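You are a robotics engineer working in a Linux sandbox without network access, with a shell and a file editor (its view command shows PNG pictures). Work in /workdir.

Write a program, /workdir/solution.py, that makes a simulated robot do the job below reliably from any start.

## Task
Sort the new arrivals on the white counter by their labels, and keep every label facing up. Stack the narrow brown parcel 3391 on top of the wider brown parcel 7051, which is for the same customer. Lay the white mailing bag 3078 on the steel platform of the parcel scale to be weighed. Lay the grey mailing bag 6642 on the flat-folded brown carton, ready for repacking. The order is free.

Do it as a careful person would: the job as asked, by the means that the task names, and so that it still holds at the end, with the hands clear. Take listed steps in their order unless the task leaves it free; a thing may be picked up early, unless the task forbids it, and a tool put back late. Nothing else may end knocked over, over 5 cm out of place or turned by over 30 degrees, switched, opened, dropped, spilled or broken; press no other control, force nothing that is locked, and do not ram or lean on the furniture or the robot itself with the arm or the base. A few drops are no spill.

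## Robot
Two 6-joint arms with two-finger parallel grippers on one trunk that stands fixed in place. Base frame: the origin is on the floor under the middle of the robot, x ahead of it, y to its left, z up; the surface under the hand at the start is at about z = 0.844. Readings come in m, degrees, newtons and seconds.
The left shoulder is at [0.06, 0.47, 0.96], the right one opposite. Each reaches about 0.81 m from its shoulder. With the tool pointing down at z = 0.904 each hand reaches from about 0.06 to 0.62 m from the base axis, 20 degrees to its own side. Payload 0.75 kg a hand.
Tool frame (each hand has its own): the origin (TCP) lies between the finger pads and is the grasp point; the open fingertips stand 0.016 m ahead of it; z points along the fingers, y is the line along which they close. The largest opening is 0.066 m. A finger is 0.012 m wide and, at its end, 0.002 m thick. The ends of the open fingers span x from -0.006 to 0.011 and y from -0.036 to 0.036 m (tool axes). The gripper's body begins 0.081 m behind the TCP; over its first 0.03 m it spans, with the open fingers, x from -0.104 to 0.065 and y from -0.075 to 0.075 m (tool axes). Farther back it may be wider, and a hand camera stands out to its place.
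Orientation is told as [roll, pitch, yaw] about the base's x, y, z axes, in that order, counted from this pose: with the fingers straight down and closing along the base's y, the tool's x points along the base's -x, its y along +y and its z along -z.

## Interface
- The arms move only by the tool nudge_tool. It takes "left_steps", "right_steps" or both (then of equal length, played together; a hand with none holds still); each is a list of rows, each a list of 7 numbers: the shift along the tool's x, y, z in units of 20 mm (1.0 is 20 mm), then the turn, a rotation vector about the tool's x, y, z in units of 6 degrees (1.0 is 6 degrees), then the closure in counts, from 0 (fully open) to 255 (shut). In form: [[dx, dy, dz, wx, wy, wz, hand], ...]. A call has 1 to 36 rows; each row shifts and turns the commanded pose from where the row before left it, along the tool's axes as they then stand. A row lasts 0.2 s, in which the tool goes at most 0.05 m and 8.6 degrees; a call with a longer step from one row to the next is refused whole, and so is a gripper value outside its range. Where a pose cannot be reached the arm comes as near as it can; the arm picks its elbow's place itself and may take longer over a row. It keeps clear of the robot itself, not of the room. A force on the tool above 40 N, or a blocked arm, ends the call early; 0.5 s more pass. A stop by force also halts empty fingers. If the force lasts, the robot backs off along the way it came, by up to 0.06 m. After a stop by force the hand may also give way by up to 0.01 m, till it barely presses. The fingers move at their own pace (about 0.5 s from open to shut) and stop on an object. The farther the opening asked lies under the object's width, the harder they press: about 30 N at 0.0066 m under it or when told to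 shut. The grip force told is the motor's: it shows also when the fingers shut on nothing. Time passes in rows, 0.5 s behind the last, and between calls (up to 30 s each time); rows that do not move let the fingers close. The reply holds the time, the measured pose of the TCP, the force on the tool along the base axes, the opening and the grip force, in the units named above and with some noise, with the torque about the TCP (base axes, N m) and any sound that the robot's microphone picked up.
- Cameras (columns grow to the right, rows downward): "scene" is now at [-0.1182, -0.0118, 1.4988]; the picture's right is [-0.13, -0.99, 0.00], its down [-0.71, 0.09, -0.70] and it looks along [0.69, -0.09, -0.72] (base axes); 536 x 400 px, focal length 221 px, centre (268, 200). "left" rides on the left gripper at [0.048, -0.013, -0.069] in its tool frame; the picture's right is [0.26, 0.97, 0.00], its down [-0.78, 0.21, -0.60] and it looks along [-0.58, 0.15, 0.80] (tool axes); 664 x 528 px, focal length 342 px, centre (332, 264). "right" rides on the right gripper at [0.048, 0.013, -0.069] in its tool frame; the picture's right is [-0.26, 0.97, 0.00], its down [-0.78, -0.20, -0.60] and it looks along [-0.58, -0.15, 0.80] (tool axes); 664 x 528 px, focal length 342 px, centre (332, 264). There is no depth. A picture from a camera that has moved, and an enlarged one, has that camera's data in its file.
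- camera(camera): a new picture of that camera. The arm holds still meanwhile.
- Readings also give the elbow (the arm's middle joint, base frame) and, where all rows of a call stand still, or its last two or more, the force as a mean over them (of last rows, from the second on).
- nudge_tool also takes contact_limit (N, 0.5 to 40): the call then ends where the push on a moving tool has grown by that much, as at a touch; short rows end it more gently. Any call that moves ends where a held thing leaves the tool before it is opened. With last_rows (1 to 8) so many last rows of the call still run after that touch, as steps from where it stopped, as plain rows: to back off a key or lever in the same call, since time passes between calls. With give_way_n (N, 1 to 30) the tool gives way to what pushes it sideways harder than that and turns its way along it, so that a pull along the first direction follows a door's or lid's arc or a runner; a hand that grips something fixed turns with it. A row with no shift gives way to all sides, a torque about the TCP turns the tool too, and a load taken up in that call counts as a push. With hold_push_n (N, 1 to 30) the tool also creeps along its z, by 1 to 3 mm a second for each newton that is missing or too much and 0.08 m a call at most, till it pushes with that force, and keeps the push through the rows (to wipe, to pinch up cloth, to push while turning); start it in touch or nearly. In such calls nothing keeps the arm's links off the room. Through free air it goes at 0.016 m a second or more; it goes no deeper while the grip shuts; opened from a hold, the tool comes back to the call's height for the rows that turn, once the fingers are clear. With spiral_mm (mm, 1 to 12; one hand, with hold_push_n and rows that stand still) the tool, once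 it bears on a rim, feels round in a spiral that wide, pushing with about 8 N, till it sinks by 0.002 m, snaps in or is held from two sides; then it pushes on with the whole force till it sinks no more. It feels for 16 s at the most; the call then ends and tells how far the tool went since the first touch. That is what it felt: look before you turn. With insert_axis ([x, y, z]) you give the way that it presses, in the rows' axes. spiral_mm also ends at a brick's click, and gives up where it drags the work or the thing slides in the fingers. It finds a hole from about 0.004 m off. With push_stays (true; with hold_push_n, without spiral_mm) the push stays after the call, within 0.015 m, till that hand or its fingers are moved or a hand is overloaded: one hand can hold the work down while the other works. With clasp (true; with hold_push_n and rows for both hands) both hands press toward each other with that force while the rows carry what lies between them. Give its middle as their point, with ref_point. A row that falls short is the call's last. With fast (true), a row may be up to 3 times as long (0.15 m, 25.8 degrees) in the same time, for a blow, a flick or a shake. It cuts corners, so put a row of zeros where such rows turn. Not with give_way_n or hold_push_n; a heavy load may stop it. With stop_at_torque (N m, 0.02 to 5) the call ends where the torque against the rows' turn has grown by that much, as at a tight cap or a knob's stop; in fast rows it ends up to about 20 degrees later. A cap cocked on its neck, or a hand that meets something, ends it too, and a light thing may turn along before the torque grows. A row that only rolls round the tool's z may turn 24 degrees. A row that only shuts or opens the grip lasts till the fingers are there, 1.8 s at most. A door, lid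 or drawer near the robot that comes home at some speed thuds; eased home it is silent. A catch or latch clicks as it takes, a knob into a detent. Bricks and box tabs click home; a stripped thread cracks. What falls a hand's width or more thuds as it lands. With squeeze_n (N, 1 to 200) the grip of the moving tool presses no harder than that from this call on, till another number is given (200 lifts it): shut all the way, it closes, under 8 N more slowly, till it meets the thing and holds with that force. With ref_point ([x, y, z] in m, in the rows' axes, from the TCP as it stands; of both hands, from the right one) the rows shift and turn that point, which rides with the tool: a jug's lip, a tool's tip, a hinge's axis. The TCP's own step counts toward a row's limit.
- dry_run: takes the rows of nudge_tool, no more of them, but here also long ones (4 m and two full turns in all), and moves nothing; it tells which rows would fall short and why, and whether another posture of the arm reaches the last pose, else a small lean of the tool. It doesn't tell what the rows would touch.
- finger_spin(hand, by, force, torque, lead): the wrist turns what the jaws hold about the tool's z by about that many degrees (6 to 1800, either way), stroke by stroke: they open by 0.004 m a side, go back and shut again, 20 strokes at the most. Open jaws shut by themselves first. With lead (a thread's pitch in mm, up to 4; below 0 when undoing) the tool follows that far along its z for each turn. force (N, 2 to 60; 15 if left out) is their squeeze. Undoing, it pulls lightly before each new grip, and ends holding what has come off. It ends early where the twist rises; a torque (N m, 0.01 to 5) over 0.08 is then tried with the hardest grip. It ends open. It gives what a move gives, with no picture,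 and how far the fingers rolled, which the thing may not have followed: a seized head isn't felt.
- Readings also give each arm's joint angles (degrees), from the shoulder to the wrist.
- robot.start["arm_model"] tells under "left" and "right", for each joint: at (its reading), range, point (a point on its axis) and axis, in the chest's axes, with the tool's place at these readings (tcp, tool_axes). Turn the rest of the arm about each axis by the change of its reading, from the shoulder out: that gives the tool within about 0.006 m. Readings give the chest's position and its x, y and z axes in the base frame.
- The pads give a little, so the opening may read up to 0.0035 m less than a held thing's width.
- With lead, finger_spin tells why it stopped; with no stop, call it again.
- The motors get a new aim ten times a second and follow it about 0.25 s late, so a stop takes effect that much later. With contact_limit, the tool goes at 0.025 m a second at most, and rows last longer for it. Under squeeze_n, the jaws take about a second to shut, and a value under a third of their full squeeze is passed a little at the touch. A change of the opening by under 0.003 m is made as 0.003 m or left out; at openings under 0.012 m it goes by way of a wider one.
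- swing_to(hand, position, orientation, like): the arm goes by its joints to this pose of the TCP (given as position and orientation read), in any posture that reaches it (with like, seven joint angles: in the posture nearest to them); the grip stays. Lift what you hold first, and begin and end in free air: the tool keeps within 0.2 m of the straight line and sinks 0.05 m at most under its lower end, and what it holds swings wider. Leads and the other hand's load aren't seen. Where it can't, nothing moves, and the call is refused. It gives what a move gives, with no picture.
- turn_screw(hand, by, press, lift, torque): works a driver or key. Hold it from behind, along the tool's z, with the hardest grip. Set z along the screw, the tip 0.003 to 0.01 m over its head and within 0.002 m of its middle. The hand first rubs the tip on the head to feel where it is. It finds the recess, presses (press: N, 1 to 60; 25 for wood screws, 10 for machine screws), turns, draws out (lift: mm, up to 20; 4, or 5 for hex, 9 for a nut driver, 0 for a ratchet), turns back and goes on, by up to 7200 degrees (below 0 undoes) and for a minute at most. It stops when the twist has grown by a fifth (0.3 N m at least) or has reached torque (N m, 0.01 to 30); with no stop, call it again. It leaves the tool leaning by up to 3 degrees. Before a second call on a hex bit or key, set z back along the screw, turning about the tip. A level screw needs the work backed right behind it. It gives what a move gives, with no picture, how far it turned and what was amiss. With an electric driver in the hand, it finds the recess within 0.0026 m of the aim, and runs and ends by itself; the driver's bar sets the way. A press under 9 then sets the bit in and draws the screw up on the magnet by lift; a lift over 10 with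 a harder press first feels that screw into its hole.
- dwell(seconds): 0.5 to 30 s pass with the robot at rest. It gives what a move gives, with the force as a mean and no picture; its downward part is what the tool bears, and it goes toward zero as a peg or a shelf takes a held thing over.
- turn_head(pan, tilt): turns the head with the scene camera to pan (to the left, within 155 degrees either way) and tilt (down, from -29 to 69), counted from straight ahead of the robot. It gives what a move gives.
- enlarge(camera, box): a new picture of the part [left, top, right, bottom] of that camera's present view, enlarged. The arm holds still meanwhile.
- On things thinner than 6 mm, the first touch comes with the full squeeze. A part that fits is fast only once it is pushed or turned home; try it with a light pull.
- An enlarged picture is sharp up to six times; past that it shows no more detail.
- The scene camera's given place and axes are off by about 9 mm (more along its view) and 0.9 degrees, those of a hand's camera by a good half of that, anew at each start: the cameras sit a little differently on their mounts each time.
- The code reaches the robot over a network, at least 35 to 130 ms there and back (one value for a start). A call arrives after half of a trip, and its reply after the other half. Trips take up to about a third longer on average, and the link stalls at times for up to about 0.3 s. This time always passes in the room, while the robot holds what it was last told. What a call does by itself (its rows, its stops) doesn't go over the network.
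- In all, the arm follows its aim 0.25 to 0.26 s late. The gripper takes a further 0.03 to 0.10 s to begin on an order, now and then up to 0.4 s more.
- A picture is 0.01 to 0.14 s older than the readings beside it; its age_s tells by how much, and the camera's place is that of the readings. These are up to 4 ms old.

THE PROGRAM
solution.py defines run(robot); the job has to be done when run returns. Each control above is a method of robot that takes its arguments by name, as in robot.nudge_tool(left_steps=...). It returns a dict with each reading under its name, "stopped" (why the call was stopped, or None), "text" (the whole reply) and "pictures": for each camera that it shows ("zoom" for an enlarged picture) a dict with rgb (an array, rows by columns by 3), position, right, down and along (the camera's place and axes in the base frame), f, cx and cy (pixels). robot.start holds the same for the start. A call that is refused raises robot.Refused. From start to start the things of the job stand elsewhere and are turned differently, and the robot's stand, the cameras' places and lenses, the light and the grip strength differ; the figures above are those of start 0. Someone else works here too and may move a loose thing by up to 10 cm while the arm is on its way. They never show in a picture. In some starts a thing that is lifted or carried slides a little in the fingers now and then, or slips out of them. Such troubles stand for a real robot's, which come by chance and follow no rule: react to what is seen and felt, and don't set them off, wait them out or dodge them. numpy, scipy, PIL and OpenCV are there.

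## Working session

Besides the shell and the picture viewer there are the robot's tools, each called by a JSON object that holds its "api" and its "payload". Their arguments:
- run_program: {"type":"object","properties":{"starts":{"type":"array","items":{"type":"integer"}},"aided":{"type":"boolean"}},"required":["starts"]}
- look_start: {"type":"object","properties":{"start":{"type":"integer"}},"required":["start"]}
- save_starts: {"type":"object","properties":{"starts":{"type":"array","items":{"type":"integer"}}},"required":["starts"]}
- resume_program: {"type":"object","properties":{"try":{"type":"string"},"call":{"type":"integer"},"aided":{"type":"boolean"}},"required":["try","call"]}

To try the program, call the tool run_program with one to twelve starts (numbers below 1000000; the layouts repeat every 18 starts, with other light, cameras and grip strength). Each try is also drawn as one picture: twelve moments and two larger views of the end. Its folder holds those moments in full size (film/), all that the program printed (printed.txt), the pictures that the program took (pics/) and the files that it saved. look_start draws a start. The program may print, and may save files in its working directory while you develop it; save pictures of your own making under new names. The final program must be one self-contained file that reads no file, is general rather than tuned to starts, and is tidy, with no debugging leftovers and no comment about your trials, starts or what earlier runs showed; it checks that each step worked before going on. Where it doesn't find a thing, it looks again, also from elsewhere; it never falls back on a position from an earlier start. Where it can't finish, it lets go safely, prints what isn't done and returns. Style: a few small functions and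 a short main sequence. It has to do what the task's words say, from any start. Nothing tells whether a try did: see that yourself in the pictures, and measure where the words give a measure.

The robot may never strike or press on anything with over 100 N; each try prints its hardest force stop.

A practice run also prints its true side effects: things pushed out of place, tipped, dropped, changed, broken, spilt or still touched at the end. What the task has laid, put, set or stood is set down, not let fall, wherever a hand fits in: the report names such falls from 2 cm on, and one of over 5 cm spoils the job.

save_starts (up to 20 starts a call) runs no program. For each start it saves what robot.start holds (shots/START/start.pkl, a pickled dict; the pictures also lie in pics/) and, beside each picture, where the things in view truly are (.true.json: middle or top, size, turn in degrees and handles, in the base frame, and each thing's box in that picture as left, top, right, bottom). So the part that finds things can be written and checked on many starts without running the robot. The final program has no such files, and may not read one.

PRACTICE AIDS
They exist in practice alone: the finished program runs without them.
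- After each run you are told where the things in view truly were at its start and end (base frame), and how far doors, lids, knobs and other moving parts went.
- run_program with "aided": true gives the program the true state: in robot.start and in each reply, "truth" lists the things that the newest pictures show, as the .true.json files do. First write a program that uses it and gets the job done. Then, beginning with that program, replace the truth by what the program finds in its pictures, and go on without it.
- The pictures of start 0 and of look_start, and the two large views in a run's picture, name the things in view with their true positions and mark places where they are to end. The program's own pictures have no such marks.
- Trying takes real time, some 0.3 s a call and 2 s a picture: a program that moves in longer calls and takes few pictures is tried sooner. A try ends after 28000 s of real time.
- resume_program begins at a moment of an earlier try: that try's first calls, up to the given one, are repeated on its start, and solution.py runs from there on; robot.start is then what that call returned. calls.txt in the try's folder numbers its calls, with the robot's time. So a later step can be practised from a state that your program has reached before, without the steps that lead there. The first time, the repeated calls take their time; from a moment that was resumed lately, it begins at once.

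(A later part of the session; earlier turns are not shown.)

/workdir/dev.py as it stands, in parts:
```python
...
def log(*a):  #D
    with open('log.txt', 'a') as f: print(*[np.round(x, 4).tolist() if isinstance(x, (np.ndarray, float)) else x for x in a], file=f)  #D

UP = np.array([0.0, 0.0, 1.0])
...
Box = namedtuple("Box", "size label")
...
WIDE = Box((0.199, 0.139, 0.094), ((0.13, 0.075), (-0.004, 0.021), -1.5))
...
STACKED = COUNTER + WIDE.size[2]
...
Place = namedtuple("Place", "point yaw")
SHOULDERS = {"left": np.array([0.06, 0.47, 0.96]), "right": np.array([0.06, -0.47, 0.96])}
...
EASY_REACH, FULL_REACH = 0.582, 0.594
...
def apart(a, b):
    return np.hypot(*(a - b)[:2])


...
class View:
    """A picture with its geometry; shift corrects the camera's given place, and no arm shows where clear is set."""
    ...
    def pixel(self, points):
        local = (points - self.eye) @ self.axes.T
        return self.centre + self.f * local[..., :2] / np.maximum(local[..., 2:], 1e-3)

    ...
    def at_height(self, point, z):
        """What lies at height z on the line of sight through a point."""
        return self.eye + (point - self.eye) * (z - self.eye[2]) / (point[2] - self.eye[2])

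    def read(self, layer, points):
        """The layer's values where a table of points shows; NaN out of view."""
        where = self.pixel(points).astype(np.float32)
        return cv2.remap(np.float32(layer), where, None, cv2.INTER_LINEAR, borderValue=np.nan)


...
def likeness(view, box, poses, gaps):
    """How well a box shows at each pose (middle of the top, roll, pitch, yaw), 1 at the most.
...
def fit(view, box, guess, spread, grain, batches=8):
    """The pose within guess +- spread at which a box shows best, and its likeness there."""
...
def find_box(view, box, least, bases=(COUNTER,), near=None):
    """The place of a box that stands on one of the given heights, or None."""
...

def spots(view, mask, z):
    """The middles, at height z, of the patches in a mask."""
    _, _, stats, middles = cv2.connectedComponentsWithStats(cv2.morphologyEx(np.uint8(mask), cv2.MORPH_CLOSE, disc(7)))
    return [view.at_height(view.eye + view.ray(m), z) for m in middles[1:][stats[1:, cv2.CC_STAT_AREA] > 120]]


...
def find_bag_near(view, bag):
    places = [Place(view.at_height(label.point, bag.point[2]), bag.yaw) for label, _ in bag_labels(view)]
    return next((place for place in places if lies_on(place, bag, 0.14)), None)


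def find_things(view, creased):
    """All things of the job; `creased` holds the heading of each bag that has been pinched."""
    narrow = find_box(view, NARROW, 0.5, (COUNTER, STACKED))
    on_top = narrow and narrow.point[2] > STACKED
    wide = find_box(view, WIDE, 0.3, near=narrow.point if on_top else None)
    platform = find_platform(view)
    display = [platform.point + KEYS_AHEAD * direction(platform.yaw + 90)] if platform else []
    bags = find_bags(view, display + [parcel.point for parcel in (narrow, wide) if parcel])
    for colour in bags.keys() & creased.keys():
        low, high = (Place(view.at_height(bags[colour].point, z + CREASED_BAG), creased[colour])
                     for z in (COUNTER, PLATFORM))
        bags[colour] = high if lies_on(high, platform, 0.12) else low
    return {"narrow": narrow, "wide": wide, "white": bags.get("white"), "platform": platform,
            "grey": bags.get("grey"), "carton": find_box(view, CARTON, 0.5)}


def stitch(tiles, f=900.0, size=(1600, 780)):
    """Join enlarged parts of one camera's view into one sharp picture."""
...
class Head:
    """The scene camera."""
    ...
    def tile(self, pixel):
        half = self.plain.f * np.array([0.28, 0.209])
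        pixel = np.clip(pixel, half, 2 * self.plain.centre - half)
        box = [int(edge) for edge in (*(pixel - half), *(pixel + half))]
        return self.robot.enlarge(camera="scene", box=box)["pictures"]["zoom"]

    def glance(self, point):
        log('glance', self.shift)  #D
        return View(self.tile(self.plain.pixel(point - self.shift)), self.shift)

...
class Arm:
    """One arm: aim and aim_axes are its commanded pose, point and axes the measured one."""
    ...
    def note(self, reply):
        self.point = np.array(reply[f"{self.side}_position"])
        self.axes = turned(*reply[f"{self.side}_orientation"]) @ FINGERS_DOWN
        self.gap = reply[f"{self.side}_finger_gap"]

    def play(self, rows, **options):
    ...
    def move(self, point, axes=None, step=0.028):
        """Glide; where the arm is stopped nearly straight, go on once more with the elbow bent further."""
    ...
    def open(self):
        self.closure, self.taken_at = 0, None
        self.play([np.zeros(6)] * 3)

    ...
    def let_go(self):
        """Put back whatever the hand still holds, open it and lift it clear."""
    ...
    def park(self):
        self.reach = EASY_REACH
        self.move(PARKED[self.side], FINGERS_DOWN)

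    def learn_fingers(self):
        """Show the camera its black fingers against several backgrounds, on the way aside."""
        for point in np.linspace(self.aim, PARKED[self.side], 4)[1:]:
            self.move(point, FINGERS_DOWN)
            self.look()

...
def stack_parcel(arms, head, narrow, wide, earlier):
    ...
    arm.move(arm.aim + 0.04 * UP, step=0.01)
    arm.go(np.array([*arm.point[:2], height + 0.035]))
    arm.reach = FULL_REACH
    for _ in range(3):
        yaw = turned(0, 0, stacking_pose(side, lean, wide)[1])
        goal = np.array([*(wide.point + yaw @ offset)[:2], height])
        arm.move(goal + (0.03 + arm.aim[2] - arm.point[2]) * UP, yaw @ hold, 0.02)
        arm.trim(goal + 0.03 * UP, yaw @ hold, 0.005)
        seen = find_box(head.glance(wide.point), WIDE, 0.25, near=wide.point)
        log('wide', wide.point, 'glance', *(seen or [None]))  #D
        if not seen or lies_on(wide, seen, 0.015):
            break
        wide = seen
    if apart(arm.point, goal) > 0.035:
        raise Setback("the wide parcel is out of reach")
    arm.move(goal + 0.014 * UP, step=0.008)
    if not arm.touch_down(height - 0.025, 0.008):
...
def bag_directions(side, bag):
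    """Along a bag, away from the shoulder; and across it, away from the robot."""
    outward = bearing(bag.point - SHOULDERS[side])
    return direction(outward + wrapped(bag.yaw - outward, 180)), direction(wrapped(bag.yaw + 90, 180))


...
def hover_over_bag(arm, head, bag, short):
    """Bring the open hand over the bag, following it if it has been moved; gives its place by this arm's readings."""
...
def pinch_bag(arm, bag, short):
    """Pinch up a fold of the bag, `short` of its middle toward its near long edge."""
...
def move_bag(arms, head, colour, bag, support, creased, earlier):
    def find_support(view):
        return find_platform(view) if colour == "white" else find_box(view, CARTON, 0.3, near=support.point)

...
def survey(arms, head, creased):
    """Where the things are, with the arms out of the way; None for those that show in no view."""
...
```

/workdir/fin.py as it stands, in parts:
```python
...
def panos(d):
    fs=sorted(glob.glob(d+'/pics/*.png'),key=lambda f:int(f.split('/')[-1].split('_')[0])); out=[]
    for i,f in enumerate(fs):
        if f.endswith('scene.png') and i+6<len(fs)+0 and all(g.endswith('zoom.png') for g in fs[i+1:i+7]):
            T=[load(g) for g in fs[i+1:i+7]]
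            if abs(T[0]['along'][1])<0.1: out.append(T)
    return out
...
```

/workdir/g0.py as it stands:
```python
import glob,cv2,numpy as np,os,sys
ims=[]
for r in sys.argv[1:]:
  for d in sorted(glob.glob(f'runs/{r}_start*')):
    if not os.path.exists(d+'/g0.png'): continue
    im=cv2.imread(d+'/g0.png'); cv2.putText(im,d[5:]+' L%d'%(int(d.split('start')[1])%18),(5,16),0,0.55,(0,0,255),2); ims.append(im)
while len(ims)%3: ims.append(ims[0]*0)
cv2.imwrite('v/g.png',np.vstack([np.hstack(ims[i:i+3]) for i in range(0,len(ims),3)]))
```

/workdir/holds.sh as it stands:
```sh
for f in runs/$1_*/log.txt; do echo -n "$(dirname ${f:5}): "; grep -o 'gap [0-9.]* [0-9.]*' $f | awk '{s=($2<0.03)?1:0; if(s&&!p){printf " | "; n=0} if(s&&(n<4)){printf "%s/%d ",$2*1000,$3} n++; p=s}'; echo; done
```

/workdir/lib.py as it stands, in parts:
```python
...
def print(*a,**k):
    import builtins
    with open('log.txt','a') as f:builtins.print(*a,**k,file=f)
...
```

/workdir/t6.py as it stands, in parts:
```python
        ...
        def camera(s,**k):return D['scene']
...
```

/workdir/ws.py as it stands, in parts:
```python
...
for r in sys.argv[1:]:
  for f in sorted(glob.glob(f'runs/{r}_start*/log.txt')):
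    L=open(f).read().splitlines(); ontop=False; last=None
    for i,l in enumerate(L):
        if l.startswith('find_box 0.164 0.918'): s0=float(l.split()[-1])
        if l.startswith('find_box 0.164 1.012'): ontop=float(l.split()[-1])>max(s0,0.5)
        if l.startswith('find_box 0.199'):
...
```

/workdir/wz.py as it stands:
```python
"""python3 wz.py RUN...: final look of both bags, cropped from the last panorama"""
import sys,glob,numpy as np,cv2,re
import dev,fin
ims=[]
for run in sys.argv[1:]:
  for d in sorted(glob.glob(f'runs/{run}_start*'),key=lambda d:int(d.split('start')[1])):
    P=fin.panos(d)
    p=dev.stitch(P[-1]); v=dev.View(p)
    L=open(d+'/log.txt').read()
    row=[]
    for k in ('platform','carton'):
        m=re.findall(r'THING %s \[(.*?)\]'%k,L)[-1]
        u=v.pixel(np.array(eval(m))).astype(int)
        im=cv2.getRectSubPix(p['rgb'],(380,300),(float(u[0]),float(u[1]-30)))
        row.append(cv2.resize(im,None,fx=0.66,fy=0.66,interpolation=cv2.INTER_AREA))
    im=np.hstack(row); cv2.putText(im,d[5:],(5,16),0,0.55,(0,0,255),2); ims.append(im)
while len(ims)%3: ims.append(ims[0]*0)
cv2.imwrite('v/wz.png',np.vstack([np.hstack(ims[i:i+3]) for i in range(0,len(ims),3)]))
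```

```bash
cd /workdir && nproc && cat > wc.py <<'E'
import dev,fin,glob,re,numpy as np,sys
from multiprocessing import Pool
dev.log=lambda *a: None
BARE=dev.Box(dev.WIDE.size,None)
def one(d):
    L=open(d+'/log.txt').read()
    P=fin.panos(d)
    k=1 if '70002' in d else -1
    T=P[k]
    for t in T: t['rgb']=t['rgb'][...,::-1]
    sh=np.array(eval(re.findall(r'^panorama .* (\[.*?\])$',L,re.M)[k]))
    v=dev.View(dev.stitch(T),sh)
    n=dev.find_box(v,dev.NARROW,0.5,(dev.COUNTER,dev.STACKED))
    if not n or n.point[2]<1: return d[5:]+' no narrow on top'
    out=d[5:]
    for box,turn in ((dev.WIDE,180),(BARE,90)):
        p,s=dev.fit(v,box,[*n.point[:2],dev.STACKED,0,0,0],[0.07,0.07,0.006,0,0,turn],0.0015)
        g=np.random.default_rng(1).uniform(-1,1,(8000,6))*[0.09,0.09,0,0,0,180]+[*n.point[:2],dev.STACKED,0,0,0]
        g=g[np.hypot(*(g[:,:2]-p[:2]).T)>0.035]
        sc=np.concatenate([dev.likeness(v,box,b,(0.0015,0.0045,0.012)) for b in np.array_split(g,4)])
        f=max(dev.fit(v,box,g[i],[0.005,0.005,0.006,0,0,6],0.0015,1)[1] for i in np.argsort(-sc)[:3])
        out+=' | off %.3f s %.2f false %.2f'%(dev.apart(v.at_height(p[:3],dev.STACKED),n.point),s,f)
    return out
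ds=sorted(glob.glob('runs/053_start*')+glob.glob('runs/040_start*')+['runs/035_start108','runs/036_start120'])
with Pool(4) as p:
    for r in p.imap(one,ds): print(r)
E
timeout 550 python3 wc.py
```

```text
2
035_start108 | off 0.018 s 0.30 false 0.23 | off 0.009 s 0.51 false 0.39
036_start120 | off 0.009 s 0.30 false 0.28 | off 0.009 s 0.49 false 0.35
040_start50004 | off 0.007 s 0.32 false 0.25 | off 0.008 s 0.54 false 0.36
040_start50005 | off 0.011 s 0.41 false 0.21 | off 0.007 s 0.61 false 0.42
040_start50006 | off 0.003 s 0.37 false 0.29 | off 0.004 s 0.66 false 0.45
040_start50007 | off 0.008 s 0.47 false 0.37 | off 0.009 s 0.68 false 0.51
040_start50008 | off 0.002 s 0.31 false 0.22 | off 0.003 s 0.53 false 0.37
040_start50011 | off 0.008 s 0.44 false 0.26 | off 0.008 s 0.55 false 0.39
040_start50013 | off 0.008 s 0.35 false 0.26 | off 0.010 s 0.56 false 0.35
040_start50014 | off 0.016 s 0.39 false 0.28 | off 0.015 s 0.60 false 0.42
040_start50015 | off 0.003 s 0.34 false 0.31 | off 0.003 s 0.66 false 0.50
040_start50016 | off 0.007 s 0.31 false 0.27 | off 0.006 s 0.53 false 0.36
040_start50018 | off 0.008 s 0.34 false 0.25 | off 0.007 s 0.65 false 0.46
040_start50019 | off 0.006 s 0.41 false 0.30 | off 0.003 s 0.54 false 0.36
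053_start61037 | off 0.010 s 0.47 false 0.26 | off 0.010 s 0.60 false 0.44
053_start70002 | off 0.007 s 0.29 false 0.23 | off 0.007 s 0.50 false 0.37
053_start70004 | off 0.006 s 0.37 false 0.28 | off 0.007 s 0.65 false 0.44
053_start70006 | off 0.005 s 0.33 false 0.23 | off 0.005 s 0.55 false 0.37
053_start70007 | off 0.012 s 0.43 false 0.32 | off 0.012 s 0.59 false 0.45
053_start70010 | off 0.003 s 0.34 false 0.26 | off 0.005 s 0.55 false 0.38
053_start70013 | off 0.010 s 0.40 false 0.32 | off 0.010 s 0.72 false 0.53
053_start70019 | off 0.009 s 0.44 false 0.26 | off 0.009 s 0.57 false 0.42
053_start70020 | off 0.003 s 0.31 false 0.20 | off 0.002 s 0.50 false 0.42
053_start70022 | off 0.001 s 0.38 false 0.30 | off 0.003 s 0.67 false 0.47
053_start70024 | off 0.008 s 0.37 false 0.21 | off 0.009 s 0.58 false 0.39
053_start70025 | off 0.007 s 0.46 false 0.34 | off 0.008 s 0.65 false 0.50
```

```bash
cd /workdir && python3 - <<'E'
s=open('dev.py').read()
s=s.replace('''def spots(view, mask, z):''','''def find_wide(view, narrow):
    """The wide parcel, or None. Under the narrow one, which hides its label, it is told by its outline alone."""
    if not narrow or narrow.point[2] < STACKED:
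        return find_box(view, WIDE, 0.38)
    under = [*narrow.point[:2], STACKED, 0, 0, 0]
    pose, score = fit(view, Box(WIDE.size, None), under, [0.07, 0.07, 0.006, 0, 0, 90], 0.0015)
    log('under', pose, score)  #D
    return Place(view.at_height(pose[:3], STACKED), pose[5]) if score > 0.3 else None


def spots(view, mask, z):''')
s=s.replace('''    on_top = narrow and narrow.point[2] > STACKED
    wide = find_box(view, WIDE, 0.3, near=narrow.point if on_top else None)
''','''    wide = find_wide(view, narrow)
''')
s=s.replace("find_box(head.glance(wide.point), WIDE, 0.25, near=wide.point)","find_box(head.glance(wide.point), WIDE, 0.32, near=wide.point)")
open('dev.py','w').write(s)
import glob,re,numpy as np
P=lambda a: np.round(np.percentile(a,[0,2,10,50,90,98,100]),3)
hi,lo,cart,cg,cm,pm,bm=[],[],[],[],[],[],[]
for r in ('035','036','037','038','039','040','053'):
  for f in sorted(glob.glob(f'runs/{r}_start*/log.txt')):
    L=open(f).read().splitlines()
    for i,l in enumerate(L):
        V=lambda l:[np.array(eval(x))[:2] for x in re.findall(r'\[.*?\]',l)]
        if l.startswith('find_box 0.164 1.012') and L[i-1].startswith('find_box 0.164 0.918'):
            a,b=float(l.split()[-1]),float(L[i-1].split()[-1]); hi.append((round(max(a,b),2),f[5:-8],'top' if a>b else 'low')); lo.append((round(min(a,b),2),round(max(a,b),2),f[5:-8],'top' if a>b else 'low'))
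        if l.startswith('find_box 0.36'):
            s=float(l.split()[-1])
            if L[i+1].startswith('target'):
                d=float(np.hypot(*(V(l)[0]-V(L[i+1])[0]))); (cg.append(s) if d<0.015 else cm.append((round(d,3),round(s,2),f[5:-8])))
            else: cart.append((round(s,2),f[5:-8]))
        if l.startswith('target') and not L[i-1].startswith('find_box 0.36') and len(V(l))>1:
            pm.append(float(np.hypot(*(V(l)[0]-V(l)[1]))))
        if l.startswith('bag') and 'glance' in l and len(V(l))>1: bm.append((round(float(np.hypot(*(V(l)[0]-V(l)[1]))),3),f[5:-8]))
print('narrow best',P([h[0] for h in hi]),[h for h in sorted(set(hi)) if '70002' not in h[1]][:10])
print('narrow other',P([h[0] for h in lo]),sorted(set(lo),reverse=True)[:8])
print('carton',P([c[0] for c in cart]),sorted(set(cart))[:8]); print('carton glance',P(cg),cm)
print('platform glance',len(pm),P(pm)); print('bag glance',sorted(bm,reverse=True)[:8])
E
python3 wz.py 053; grep -h '^down' runs/053*/log.txt | awk '{printf "%d ",$2}'; echo; grep -h '^hanging' runs/053*/log.txt | awk '{printf "%s ",$2}'; echo; bash holds.sh 053
```

```text
narrow best [0.13 0.23 0.66 0.72 0.79 0.82 0.82] [(0.13, '035_start108', 'low'), (0.17, '053_start70006', 'low'), (0.24, '035_start108', 'top'), (0.25, '035_start110', 'low'), (0.37, '035_start110', 'top'), (0.4, '053_start70006', 'top'), (0.65, '035_start108', 'top'), (0.65, '036_start120', 'top'), (0.65, '039_start40020', 'top'), (0.66, '035_start108', 'top')]
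narrow other [0.11  0.216 0.35  0.41  0.45  0.474 0.48 ] [(0.48, 0.76, '038_start30101', 'top'), (0.48, 0.76, '037_start30101', 'top'), (0.48, 0.68, '035_start116', 'top'), (0.47, 0.76, '038_start30101', 'top'), (0.47, 0.74, '039_start40019', 'top'), (0.47, 0.74, '037_start30011', 'top'), (0.47, 0.73, '036_start121', 'top'), (0.47, 0.71, '053_start70019', 'top')]
carton [0.13 0.29 0.83 0.95 0.96 0.97 0.97] [(0.13, '035_start108'), (0.15, '053_start70006'), (0.16, '035_start110'), (0.19, '053_start70002'), (0.21, '053_start70002'), (0.22, '053_start70002'), (0.33, '053_start70006'), (0.36, '035_start108')]
carton glance [0.498 0.755 0.81  0.889 0.951 0.962 0.965] []
platform glance 82 [0.    0.    0.    0.    0.001 0.005 0.008]
bag glance [(0.032, '037_start30005'), (0.029, '040_start50014'), (0.029, '037_start30065'), (0.028, '036_start121'), (0.026, '040_start50011'), (0.026, '040_start50007'), (0.026, '039_start40003'), (0.026, '035_start115')]
28 28 18 20 18 22 19 26 24 17 18 29 29 16 17 17 16 28 27 26 22 20 17 22 20 26 25 24 25 18 18 40 39 
0.1329 None 0.1193 None 0.1164 0.1137 0.1277 None 0.1211 0.1282 0.1266 0.1289 0.0803 0.117 0.1387 0.1273 0.1283 0.0925 0.1168 0.1235 0.1335 0.1274 None 0.1166 
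053_start61037:  | 5.2/0  | 12.8/33 11.3/29 9.2/29 8.6/27  | 18.4/28 17.1/24 16.9/24 17.1/24 
053_start70002:  | 16.7/0  | 12.5/25 12.5/25 12.5/25 12.5/25  | 10.4/25 9.3/23 9.7/23 9.7/23 
053_start70004:  | 11/32 9.5/28 8.8/26 8.6/26  | 14.1/31 13.2/28 12.1/24 11.2/22 
053_start70006:  | 17.1/31 9.7/30 9.7/30 9.5/29  | 8.4/33 8.2/33 7.8/31 8.2/32 
053_start70007:  | 12.6/30 11.9/27 11.9/28 11.9/28  | 13.3/31 11.9/26 11.5/25 11.5/25 
053_start70010:  | 12/24 11.2/21 10/19 10/19  | 12.4/25 13.6/25 13.6/25 13.2/25 
053_start70013:  | 17.4/30 9.9/24 10.2/25 9.6/22  | 9.3/32 9.6/31 9.6/30 9.3/31 
053_start70019:  | 10.2/32 8.7/29 8.7/29 8.7/29  | 17.7/30 1.5/33 1.5/33 1.5/32 
053_start70020:  | 20.6/21 18.7/22 18.5/22 18.2/21  | 11.9/21 10/24 10/23 9.5/22 
053_start70022:  | 13.8/17 12.2/14 11.5/13 11.2/12  | 12.5/17 0/15  | 23/19 22.7/19 23/18 23/19 
053_start70024:  | 12.5/20 11.6/19 10.2/15 10.2/15  | 13.2/20 12.5/20 12.5/20 12.5/19 
053_start70025:  | 19.8/25 19/22 18.8/22 18.7/21  | 2.2/9 2.2/8 2.2/9 2.2/9 
```

View /workdir/v/wz.png

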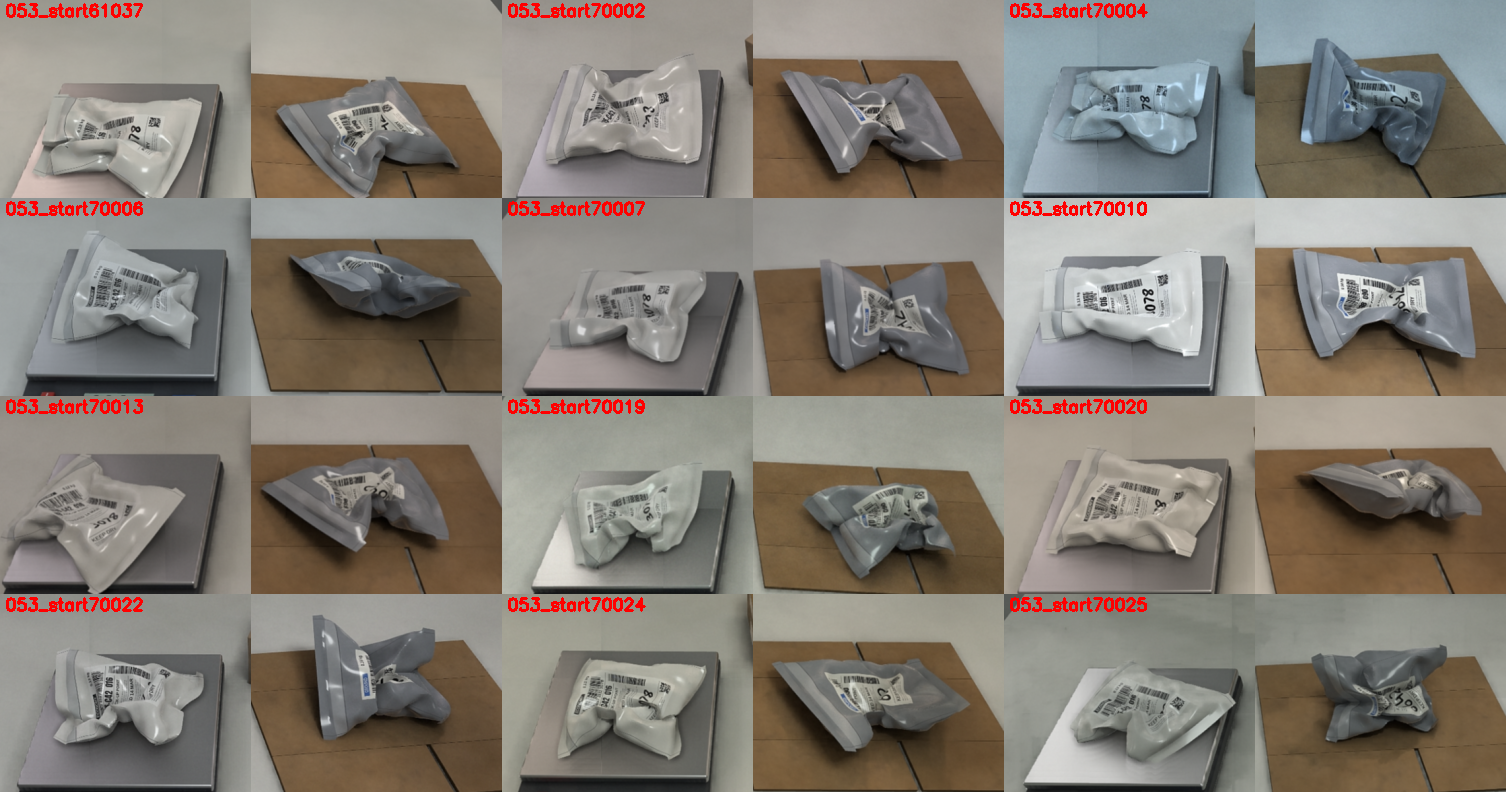

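```bash
cd /workdir && sed -i 's/narrow = find_box(view, NARROW, 0.5, (COUNTER, STACKED))/narrow = find_box(view, NARROW, 0.55, (COUNTER, STACKED))/; s/find_box(view, CARTON, 0.3, near=support.point)/find_box(view, CARTON, 0.4, near=support.point)/' dev.py && cp dev.py dev_053.py && cat > r7.py <<'E'

import os
VAR=int(os.getcwd().split('start')[1])//1000
H={65:0.07,66:0.10}[VAR]
def run(robot):
    arms = {side: Arm(robot, side) for side in SHOULDERS};head=Head(robot)
    arm=arms['right']; arm.learn_fingers()
    things=survey(arms,head,{})
    target=things['carton']; ims=[]
    def snap(p):
        t=head.tile(head.plain.pixel(p-head.shift));v=View(t,head.shift);u=v.pixel(p+0.03*UP)
        ims.append(cv2.resize(cv2.getRectSubPix(t['rgb'],(380,300),(float(u[0]),float(u[1]))),(266,210),interpolation=cv2.INTER_AREA))
    try:
        bag=hover_over_bag(arm,head,things['grey'],0.044); pinch_bag(arm,bag,0.044)
        along, across = bag_directions(arm.side, bag)
        offset = (arm.taken_at[0] - bag.point) * [1, 1, 0] + 0.008 * along
        arm.move(np.array([*(arm.aim-0.02*across)[:2],target.point[2]+H+0.015]),step=0.012)
        arm.move(target.point+offset+(0.005 if VAR==65 else 0.015)*across+(H+0.008)*UP,step=0.012)
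        snap(target.point)
        arm.move(target.point+offset+0.036*UP,step=0.012)
        arm.open(); arm.move(arm.aim+0.12*UP)
    except Setback as e:
        print(e); arm.let_go(); snap(target.point)
    arm.park(); snap(target.point)
    cv2.imwrite('g0.png',np.hstack(ims)[...,::-1])
E
cat dev.py r7.py > solution.py; python3 -c "print(65000%18,66000%18)"
```

```text
2 12
```

{"api": "run_program", "payload": {"starts": [65016,65020,65006,65018,65015,66006,66010,66014,66008]}}

```text
start 65016: the program ran to its end; ended at 49 s after 38 calls; force stops 0; side effects: none; picture: runs/054_start65016/film.png
truly, at the start (base frame, m): parcel middle [0.368, -0.059, 0.881], turned 175.0 degrees; parcel middle [0.557, -0.042, 0.891], turned -128.0 degrees; mailing bag middle [0.624, 0.199, 0.854]; scale platform top [0.399, 0.23, 0.888], turned -90.0 degrees; mailing bag middle [0.641, -0.33, 0.857]; flat-folded carton middle [0.38, -0.37, 0.847], turned -90.0 degrees; scale tare key middle [0.254, 0.15, 0.877], slid to -0.0 (shut 0.0, open 0.002); parcel scale middle [0.37, 0.23, 0.866], turned -90.0 degrees; scale power switch middle [0.255, 0.315, 0.879], turned to 12.0 degrees (shut -12.0, open 12.0)
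truly, at the end (base frame, m): parcel middle [0.368, -0.059, 0.881], turned 175.0 degrees; parcel middle [0.557, -0.042, 0.891], turned -128.0 degrees; mailing bag middle [0.624, 0.199, 0.854]; scale platform top [0.399, 0.23, 0.888], turned -90.0 degrees; mailing bag middle [0.372, -0.364, 0.875]; flat-folded carton middle [0.38, -0.37, 0.847], turned -90.0 degrees; scale power switch middle [0.255, 0.315, 0.879], turned to 12.0 degrees (shut -12.0, open 12.0); parcel scale middle [0.37, 0.23, 0.866], turned -90.0 degrees; scale tare key middle [0.254, 0.15, 0.877], slid to -0.0 (shut 0.0, open 0.002)
truly, parts that move: scale tare key slides from 0 (shut) to 2 (open) mm: -0 at the start, -0 to -0 on the way, -0 at the end; scale power switch turns from -12 (shut) to 12 (open) degrees: 12 at the start, 12 to 12 on the way, 12 at the end

start 65020: the program ran to its end; ended at 46 s after 38 calls; force stops 0; side effects: none; picture: runs/054_start65020/film.png
truly, at the start (base frame, m): parcel middle [0.396, -0.112, 0.881], turned 135.0 degrees; parcel middle [0.592, -0.085, 0.891], turned -172.0 degrees; mailing bag middle [0.624, 0.149, 0.854]; scale platform top [0.399, 0.18, 0.888], turned -90.0 degrees; mailing bag middle [0.641, -0.38, 0.857]; flat-folded carton middle [0.38, -0.42, 0.847], turned -90.0 degrees; scale tare key middle [0.254, 0.1, 0.877], slid to -0.0 (shut 0.0, open 0.002); parcel scale middle [0.37, 0.18, 0.866], turned -90.0 degrees; scale power switch middle [0.255, 0.265, 0.879], turned to 12.0 degrees (shut -12.0, open 12.0)
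truly, at the end (base frame, m): parcel middle [0.396, -0.112, 0.881], turned 135.0 degrees; parcel middle [0.592, -0.085, 0.891], turned -172.0 degrees; mailing bag middle [0.624, 0.149, 0.854]; scale platform top [0.399, 0.18, 0.888], turned -90.0 degrees; mailing bag middle [0.396, -0.406, 0.89]; flat-folded carton middle [0.38, -0.42, 0.847], turned -90.0 degrees; scale power switch middle [0.255, 0.265, 0.879], turned to 12.0 degrees (shut -12.0, open 12.0); parcel scale middle [0.37, 0.18, 0.866], turned -90.0 degrees; scale tare key middle [0.254, 0.1, 0.877], slid to -0.0 (shut 0.0, open 0.002)
truly, parts that move: scale tare key slides from 0 (shut) to 2 (open) mm: -0 at the start, -0 to -0 on the way, -0 at the end; scale power switch turns from -12 (shut) to 12 (open) degrees: 12 at the start, 12 to 12 on the way, 12 at the end

start 65006: the program ran to its end; ended at 46 s after 39 calls; force stops 0; side effects: none; picture: runs/054_start65006/film.png
truly, at the start (base frame, m): parcel middle [0.395, -0.016, 0.881], turned 44.0 degrees; parcel middle [0.619, -0.05, 0.891], turned 52.0 degrees; mailing bag middle [0.624, 0.198, 0.854]; scale platform top [0.399, 0.23, 0.888], turned -90.0 degrees; mailing bag middle [0.641, -0.33, 0.857]; flat-folded carton middle [0.38, -0.37, 0.847], turned -90.0 degrees; scale tare key middle [0.254, 0.15, 0.877], slid to -0.0 (shut 0.0, open 0.002); parcel scale middle [0.37, 0.23, 0.866], turned -90.0 degrees; scale power switch middle [0.255, 0.315, 0.879], turned to 12.0 degrees (shut -12.0, open 12.0)
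truly, at the end (base frame, m): parcel middle [0.395, -0.016, 0.881], turned 44.0 degrees; parcel middle [0.619, -0.05, 0.891], turned 52.0 degrees; mailing bag middle [0.624, 0.198, 0.854]; scale platform top [0.399, 0.23, 0.888], turned -90.0 degrees; mailing bag middle [0.373, -0.361, 0.881]; flat-folded carton middle [0.38, -0.37, 0.847], turned -90.0 degrees; scale power switch middle [0.255, 0.315, 0.879], turned to 12.0 degrees (shut -12.0, open 12.0); parcel scale middle [0.37, 0.23, 0.866], turned -90.0 degrees; scale tare key middle [0.254, 0.15, 0.877], slid to -0.0 (shut 0.0, open 0.002)
truly, parts that move: scale tare key slides from 0 (shut) to 2 (open) mm: -0 at the start, -0 to -0 on the way, -0 at the end; scale power switch turns from -12 (shut) to 12 (open) degrees: 12 at the start, 12 to 12 on the way, 12 at the end

start 65018: the program ran to its end; ended at 44 s after 38 calls; force stops 0; side effects: none; picture: runs/054_start65018/film.png
truly, at the start (base frame, m): parcel middle [0.309, -0.114, 0.881], turned 157.0 degrees; parcel middle [0.531, -0.09, 0.891], turned 164.0 degrees; mailing bag middle [0.624, 0.149, 0.854]; scale platform top [0.399, 0.18, 0.888], turned -90.0 degrees; mailing bag middle [0.638, -0.382, 0.855]; flat-folded carton middle [0.413, -0.419, 0.847], turned -85.0 degrees; scale tare key middle [0.254, 0.1, 0.877], slid to -0.0 (shut 0.0, open 0.002); parcel scale middle [0.37, 0.18, 0.866], turned -90.0 degrees; scale power switch middle [0.255, 0.265, 0.879], turned to 12.0 degrees (shut -12.0, open 12.0)
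truly, at the end (base frame, m): parcel middle [0.309, -0.114, 0.881], turned 157.0 degrees; parcel middle [0.531, -0.09, 0.891], turned 164.0 degrees; mailing bag middle [0.624, 0.149, 0.854]; scale platform top [0.399, 0.18, 0.888], turned -90.0 degrees; mailing bag middle [0.422, -0.404, 0.88]; flat-folded carton middle [0.412, -0.419, 0.847], turned -85.0 degrees; scale power switch middle [0.255, 0.265, 0.879], turned to 12.0 degrees (shut -12.0, open 12.0); parcel scale middle [0.37, 0.18, 0.866], turned -90.0 degrees; scale tare key middle [0.254, 0.1, 0.877], slid to -0.0 (shut 0.0, open 0.002)
truly, parts that move: scale tare key slides from 0 (shut) to 2 (open) mm: -0 at the start, -0 to -0 on the way, -0 at the end; scale power switch turns from -12 (shut) to 12 (open) degrees: 12 at the start, 12 to 12 on the way, 12 at the end

start 65015: the program ran to its end; ended at 47 s after 39 calls; force stops 0; side effects: none; picture: runs/054_start65015/film.png
truly, at the start (base frame, m): parcel middle [0.409, -0.015, 0.881], turned -24.0 degrees; parcel middle [0.63, 0.013, 0.891], turned 10.0 degrees; mailing bag middle [0.674, 0.248, 0.854]; scale platform top [0.449, 0.28, 0.888], turned -90.0 degrees; mailing bag middle [0.689, -0.283, 0.855]; flat-folded carton middle [0.467, -0.418, 0.847], turned -95.0 degrees; scale tare key middle [0.304, 0.2, 0.877], slid to -0.0 (shut 0.0, open 0.002); parcel scale middle [0.42, 0.28, 0.866], turned -90.0 degrees; scale power switch middle [0.305, 0.365, 0.879], turned to 12.0 degrees (shut -12.0, open 12.0)
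truly, at the end (base frame, m): parcel middle [0.409, -0.015, 0.881], turned -24.0 degrees; parcel middle [0.63, 0.013, 0.891], turned 10.0 degrees; mailing bag middle [0.674, 0.248, 0.854]; scale platform top [0.449, 0.28, 0.888], turned -90.0 degrees; mailing bag middle [0.493, -0.408, 0.873]; flat-folded carton middle [0.456, -0.419, 0.847], turned -94.0 degrees; scale power switch middle [0.305, 0.365, 0.879], turned to 12.0 degrees (shut -12.0, open 12.0); parcel scale middle [0.42, 0.28, 0.866], turned -90.0 degrees; scale tare key middle [0.304, 0.2, 0.877], slid to -0.0 (shut 0.0, open 0.002)
truly, parts that move: scale tare key slides from 0 (shut) to 2 (open) mm: -0 at the start, -0 to -0 on the way, -0 at the end; scale power switch turns from -12 (shut) to 12 (open) degrees: 12 at the start, 12 to 12 on the way, 12 at the end

start 66006: the program ran to its end; ended at 48 s after 39 calls; force stops 0; side effects: mailer is still touched; picture: runs/054_start66006/film.png
truly, at the start (base frame, m): parcel middle [0.368, -0.059, 0.881], turned 175.0 degrees; parcel middle [0.557, -0.042, 0.891], turned -128.0 degrees; mailing bag middle [0.624, 0.199, 0.854]; scale platform top [0.399, 0.23, 0.888], turned -90.0 degrees; mailing bag middle [0.641, -0.33, 0.857]; flat-folded carton middle [0.38, -0.37, 0.847], turned -90.0 degrees; scale tare key middle [0.254, 0.15, 0.877], slid to -0.0 (shut 0.0, open 0.002); parcel scale middle [0.37, 0.23, 0.866], turned -90.0 degrees; scale power switch middle [0.255, 0.315, 0.879], turned to 12.0 degrees (shut -12.0, open 12.0)
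truly, at the end (base frame, m): parcel middle [0.368, -0.059, 0.881], turned 175.0 degrees; parcel middle [0.557, -0.042, 0.891], turned -128.0 degrees; mailing bag middle [0.624, 0.199, 0.854]; scale platform top [0.399, 0.23, 0.888], turned -90.0 degrees; mailing bag middle [0.266, -0.459, 1.066]; flat-folded carton middle [0.38, -0.37, 0.847], turned -90.0 degrees; scale power switch middle [0.255, 0.315, 0.879], turned to 12.0 degrees (shut -12.0, open 12.0); parcel scale middle [0.37, 0.23, 0.866], turned -90.0 degrees; scale tare key middle [0.254, 0.15, 0.877], slid to -0.0 (shut 0.0, open 0.002)
truly, parts that move: scale tare key slides from 0 (shut) to 2 (open) mm: -0 at the start, -0 to -0 on the way, -0 at the end; scale power switch turns from -12 (shut) to 12 (open) degrees: 12 at the start, 12 to 12 on the way, 12 at the end

start 66010: the program ran to its end; ended at 47 s after 38 calls; force stops 0; side effects: none; picture: runs/054_start66010/film.png
truly, at the start (base frame, m): parcel middle [0.396, -0.112, 0.881], turned 135.0 degrees; parcel middle [0.592, -0.085, 0.891], turned -172.0 degrees; mailing bag middle [0.624, 0.149, 0.854]; scale platform top [0.399, 0.18, 0.888], turned -90.0 degrees; mailing bag middle [0.641, -0.38, 0.857]; flat-folded carton middle [0.38, -0.42, 0.847], turned -90.0 degrees; scale tare key middle [0.254, 0.1, 0.877], slid to -0.0 (shut 0.0, open 0.002); parcel scale middle [0.37, 0.18, 0.866], turned -90.0 degrees; scale power switch middle [0.255, 0.265, 0.879], turned to 12.0 degrees (shut -12.0, open 12.0)
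truly, at the end (base frame, m): parcel middle [0.396, -0.112, 0.881], turned 135.0 degrees; parcel middle [0.592, -0.085, 0.891], turned -172.0 degrees; mailing bag middle [0.624, 0.149, 0.854]; scale platform top [0.399, 0.18, 0.888], turned -90.0 degrees; mailing bag middle [0.386, -0.417, 0.875]; flat-folded carton middle [0.38, -0.42, 0.847], turned -90.0 degrees; scale power switch middle [0.255, 0.265, 0.879], turned to 12.0 degrees (shut -12.0, open 12.0); parcel scale middle [0.37, 0.18, 0.866], turned -90.0 degrees; scale tare key middle [0.254, 0.1, 0.877], slid to -0.0 (shut 0.0, open 0.002)
truly, parts that move: scale tare key slides from 0 (shut) to 2 (open) mm: -0 at the start, -0 to -0 on the way, -0 at the end; scale power switch turns from -12 (shut) to 12 (open) degrees: 12 at the start, 12 to 12 on the way, 12 at the end

start 66014: the program ran to its end; ended at 51 s after 39 calls; force stops 0; side effects: none; picture: runs/054_start66014/film.png
truly, at the start (base frame, m): parcel middle [0.395, -0.016, 0.881], turned 44.0 degrees; parcel middle [0.619, -0.05, 0.891], turned 52.0 degrees; mailing bag middle [0.624, 0.198, 0.854]; scale platform top [0.399, 0.23, 0.888], turned -90.0 degrees; mailing bag middle [0.641, -0.33, 0.857]; flat-folded carton middle [0.38, -0.37, 0.847], turned -90.0 degrees; scale tare key middle [0.254, 0.15, 0.877], slid to -0.0 (shut 0.0, open 0.002); parcel scale middle [0.37, 0.23, 0.866], turned -90.0 degrees; scale power switch middle [0.255, 0.315, 0.879], turned to 12.0 degrees (shut -12.0, open 12.0)
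truly, at the end (base frame, m): parcel middle [0.395, -0.016, 0.881], turned 44.0 degrees; parcel middle [0.619, -0.05, 0.891], turned 52.0 degrees; mailing bag middle [0.624, 0.198, 0.854]; scale platform top [0.399, 0.23, 0.888], turned -90.0 degrees; mailing bag middle [0.358, -0.353, 0.886]; flat-folded carton middle [0.38, -0.37, 0.847], turned -90.0 degrees; scale power switch middle [0.255, 0.315, 0.879], turned to 12.0 degrees (shut -12.0, open 12.0); parcel scale middle [0.37, 0.23, 0.866], turned -90.0 degrees; scale tare key middle [0.254, 0.15, 0.877], slid to -0.0 (shut 0.0, open 0.002)
truly, parts that move: scale tare key slides from 0 (shut) to 2 (open) mm: -0 at the start, -0 to -0 on the way, -0 at the end; scale power switch turns from -12 (shut) to 12 (open) degrees: 12 at the start, 12 to 12 on the way, 12 at the end

start 66008: the program ran to its end; ended at 49 s after 38 calls; force stops 0; side effects: none; picture: runs/054_start66008/film.png
truly, at the start (base frame, m): parcel middle [0.309, -0.114, 0.881], turned 157.0 degrees; parcel middle [0.531, -0.09, 0.891], turned 164.0 degrees; mailing bag middle [0.624, 0.148, 0.854]; scale platform top [0.399, 0.18, 0.888], turned -90.0 degrees; mailing bag middle [0.638, -0.382, 0.855]; flat-folded carton middle [0.413, -0.419, 0.847], turned -85.0 degrees; scale tare key middle [0.254, 0.1, 0.877], slid to -0.0 (shut 0.0, open 0.002); parcel scale middle [0.37, 0.18, 0.866], turned -90.0 degrees; scale power switch middle [0.255, 0.265, 0.879], turned to 12.0 degrees (shut -12.0, open 12.0)
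truly, at the end (base frame, m): parcel middle [0.309, -0.114, 0.881], turned 157.0 degrees; parcel middle [0.531, -0.09, 0.891], turned 164.0 degrees; mailing bag middle [0.624, 0.148, 0.854]; scale platform top [0.399, 0.18, 0.888], turned -90.0 degrees; mailing bag middle [0.416, -0.404, 0.877]; flat-folded carton middle [0.413, -0.419, 0.847], turned -85.0 degrees; scale power switch middle [0.255, 0.265, 0.879], turned to 12.0 degrees (shut -12.0, open 12.0); parcel scale middle [0.37, 0.18, 0.866], turned -90.0 degrees; scale tare key middle [0.254, 0.1, 0.877], slid to -0.0 (shut 0.0, open 0.002)
truly, parts that move: scale tare key slides from 0 (shut) to 2 (open) mm: -0 at the start, -0 to -0 on the way, -0 at the end; scale power switch turns from -12 (shut) to 12 (open) degrees: 12 at the start, 12 to 12 on the way, 12 at the end
```

```bash
cd /workdir && python3 g0.py 054; bash holds.sh 054
```

```text
054_start65006:  | 11.8/32 11.8/32 11.8/33 11.4/31 
054_start65015:  | 15.5/31 12.7/21 12.5/21 12.5/21 
054_start65016:  | 16.5/20 15.4/17 14.6/15 14.6/16 
054_start65018:  | 11.5/29 11.3/27 10.1/25 10.8/26 
054_start65020:  | 12.7/24 12.3/24 12/24 12/23 
054_start66006:  | 11.5/22 11.3/21 10.8/20 9.7/21 
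054_start66008:  | 8.7/33 9.3/33 9.3/33 9/33 
054_start66010:  | 13.4/29 8.8/27 8.8/27 9/28 
054_start66014:  | 12.1/32 11.8/31 8.7/28 9.3/33 
```

View /workdir/v/g.png

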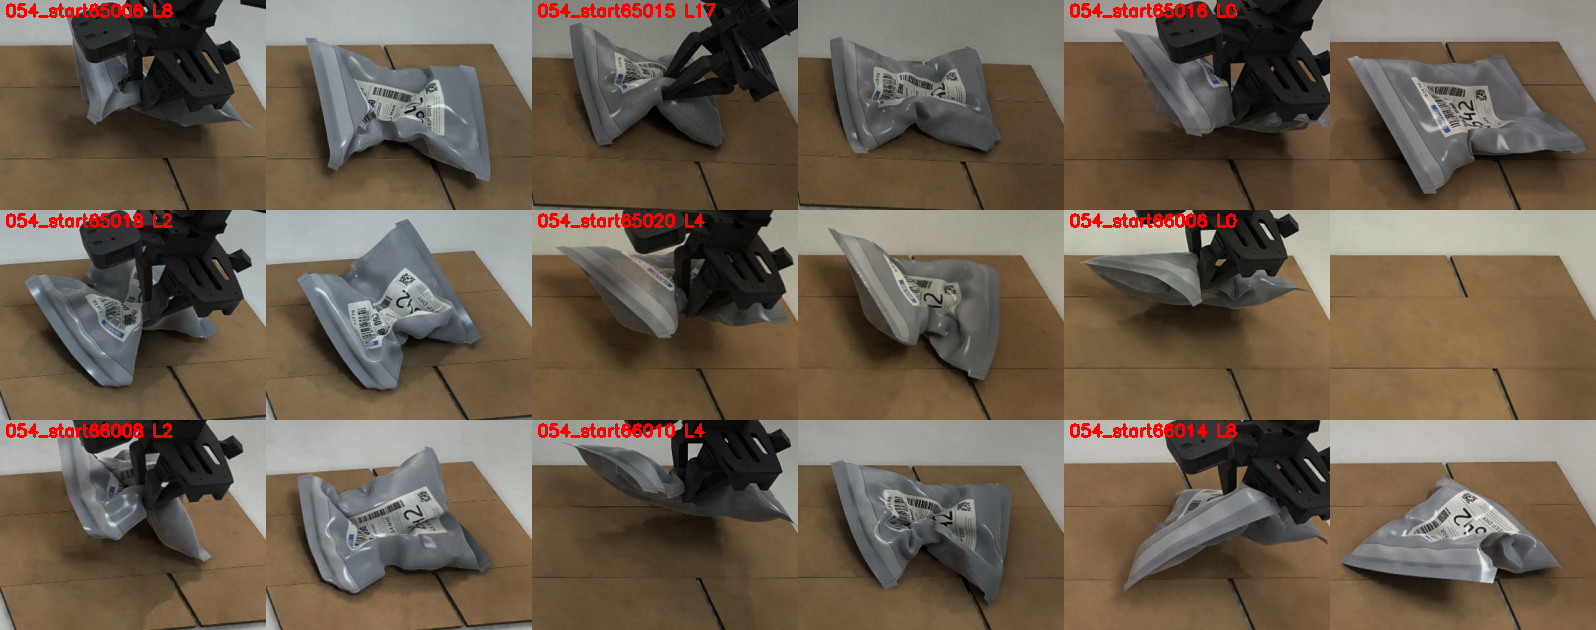

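```bash
cd /workdir && grep -n -i -E 'closure *= *[0-9]{2,3}|opening|OPEN' p*.py q*.py r[12].py | grep -v 'def open\|\.open()\|open(' | cut -c1-170 | head -20; tail -9 runs/054_start66006/calls.txt; grep ' F \[' runs/054_start66006/log.txt | tail -5 | cut -c1-170
```

```text
p4.py:20:    arm.grip(0);chk('open')
r1.py:19:    arms=mkarms(robot);a=arms['right'];a.closure=255
31 31.1 s nudge_tool
32 33.9 s nudge_tool
33 38.0 s nudge_tool
34 38.1 s enlarge
35 40.5 s nudge_tool
36 42.9 s nudge_tool
37 44.5 s nudge_tool
38 48.4 s nudge_tool
39 48.5 s enlarge
  r 38.0 aim [0.3757, -0.3511, 0.958] err [3.0, 0.7, -5.0] [0.1, 1.1, 0.2] F [14.2, 5.1, 2.5] gap 0.0108 20.4 q [20, 1, 0, 110, 0, 70, -72]  
  r 40.5 aim [0.3607, -0.3517, 0.886] err [3.3, 1.1, 5.1] [0.5, -0.4, 0.2] F [1.8, -0.2, 5.7] gap 0.0097 21.5 q [21, 3, 0, 121, 0, 56, -72]  
  r 42.9 aim [0.3607, -0.3517, 0.886] err [3.5, 1.3, 5.0] [0.6, -0.4, 0.1] F [5.1, 2.1, 1.3] gap 0.0641 0.2 q [21, 3, 0, 121, 0, 56, -72]  
  r 44.5 aim [0.3607, -0.3517, 1.006] err [-0.7, 0.5, -10.1] [0.0, 1.5, 0.3] F [-0.8, 0.0, -9.7] gap 0.0661 0.0 q [21, -5, 0, 108, 0, 78, -72]  
  r 48.4 aim [0.27, -0.47, 1.12] err [2.0, -1.2, -6.8] [0.7, 1.0, 0.5] F [0.6, 1.0, -10.3] gap 0.0661 0.0 q [-1, -26, 0, 105, 1, 102, -1]  
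```

```bash
cd /workdir && cat > r5.py <<'E'

def run(robot):
    a=Arm.__new__(Arm); a.robot,a.side,a.reach,a.closure,a.taken_at=robot,'right',EASY_REACH,0,None
    a.note(robot.start); a.aim=np.array([0.3607,-0.3517,0.886]); a.aim_axes=Rotation.from_rotvec([-0.6,0.4,-0.1],degrees=True).as_matrix()@a.axes
    head=Head(robot); head.plain=View(robot.camera(camera='scene')['pictures']['scene']); head.shift=np.array(SHIFT)
    ims=[]
    def snap():
        t=head.tile(head.plain.pixel(np.array([0.38,-0.37,0.92])))['rgb']
        h=robot.camera(camera='right')['pictures']['right']['rgb']
        ims.append(np.vstack([cv2.resize(t,(400,300)),cv2.resize(h,(400,318))]))
    snap()
    a.move(a.aim+0.12*UP); snap()
    hanging = Place(a.point + [0.065,0,-0.02], 90)
    seen = find_bag_near(head.glance(hanging.point), hanging); print(seen and seen.point-hanging.point)
    a.move(a.aim-0.09*UP)
    a.play([[0,0,0,0,0,s*4] for s in (1,1,-1,-1,-1,-1,1,1)]); snap()
    a.move(a.aim+0.09*UP); snap()
    cv2.imwrite('seq.png',cv2.resize(np.hstack(ims)[...,::-1],None,fx=0.75,fy=0.75))
E
echo "SHIFT=$(grep '^panorama' runs/054_start66006/log.txt | tail -1 | grep -o '\[[^[]*$')" >> r5.py; cat dev.py r5.py > solution.py
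```

```text
(no output)
```

{"api": "resume_program", "payload": {"try": "054_start66006", "call": 36}}

```text
start 66006: the program ran to its end; ended at 50 s after 14 calls; force stops 0; side effects: mailer is still touched; picture: runs/055_start66006/film.png
truly, at the start (base frame, m): parcel middle [0.368, -0.059, 0.881], turned 175.0 degrees; parcel middle [0.557, -0.042, 0.891], turned -128.0 degrees; mailing bag middle [0.624, 0.199, 0.854]; scale platform top [0.399, 0.23, 0.888], turned -90.0 degrees; mailing bag middle [0.641, -0.33, 0.857]; flat-folded carton middle [0.38, -0.37, 0.847], turned -90.0 degrees; scale tare key middle [0.254, 0.15, 0.877], slid to -0.0 (shut 0.0, open 0.002); parcel scale middle [0.37, 0.23, 0.866], turned -90.0 degrees; scale power switch middle [0.255, 0.315, 0.879], turned to 12.0 degrees (shut -12.0, open 12.0)
truly, at the end (base frame, m): parcel middle [0.368, -0.059, 0.881], turned 175.0 degrees; parcel middle [0.557, -0.042, 0.891], turned -128.0 degrees; mailing bag middle [0.624, 0.199, 0.854]; scale platform top [0.399, 0.23, 0.888], turned -90.0 degrees; mailing bag middle [0.351, -0.359, 0.95]; flat-folded carton middle [0.38, -0.37, 0.847], turned -90.0 degrees; scale power switch middle [0.255, 0.315, 0.879], turned to 12.0 degrees (shut -12.0, open 12.0); parcel scale middle [0.37, 0.23, 0.866], turned -90.0 degrees; scale tare key middle [0.254, 0.15, 0.877], slid to -0.0 (shut 0.0, open 0.002)
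truly, parts that move: scale tare key slides from 0 (shut) to 2 (open) mm: -0 at the start, -0 to -0 on the way, -0 at the end; scale power switch turns from -12 (shut) to 12 (open) degrees: 12 at the start, 12 to 12 on the way, 12 at the end
None
```

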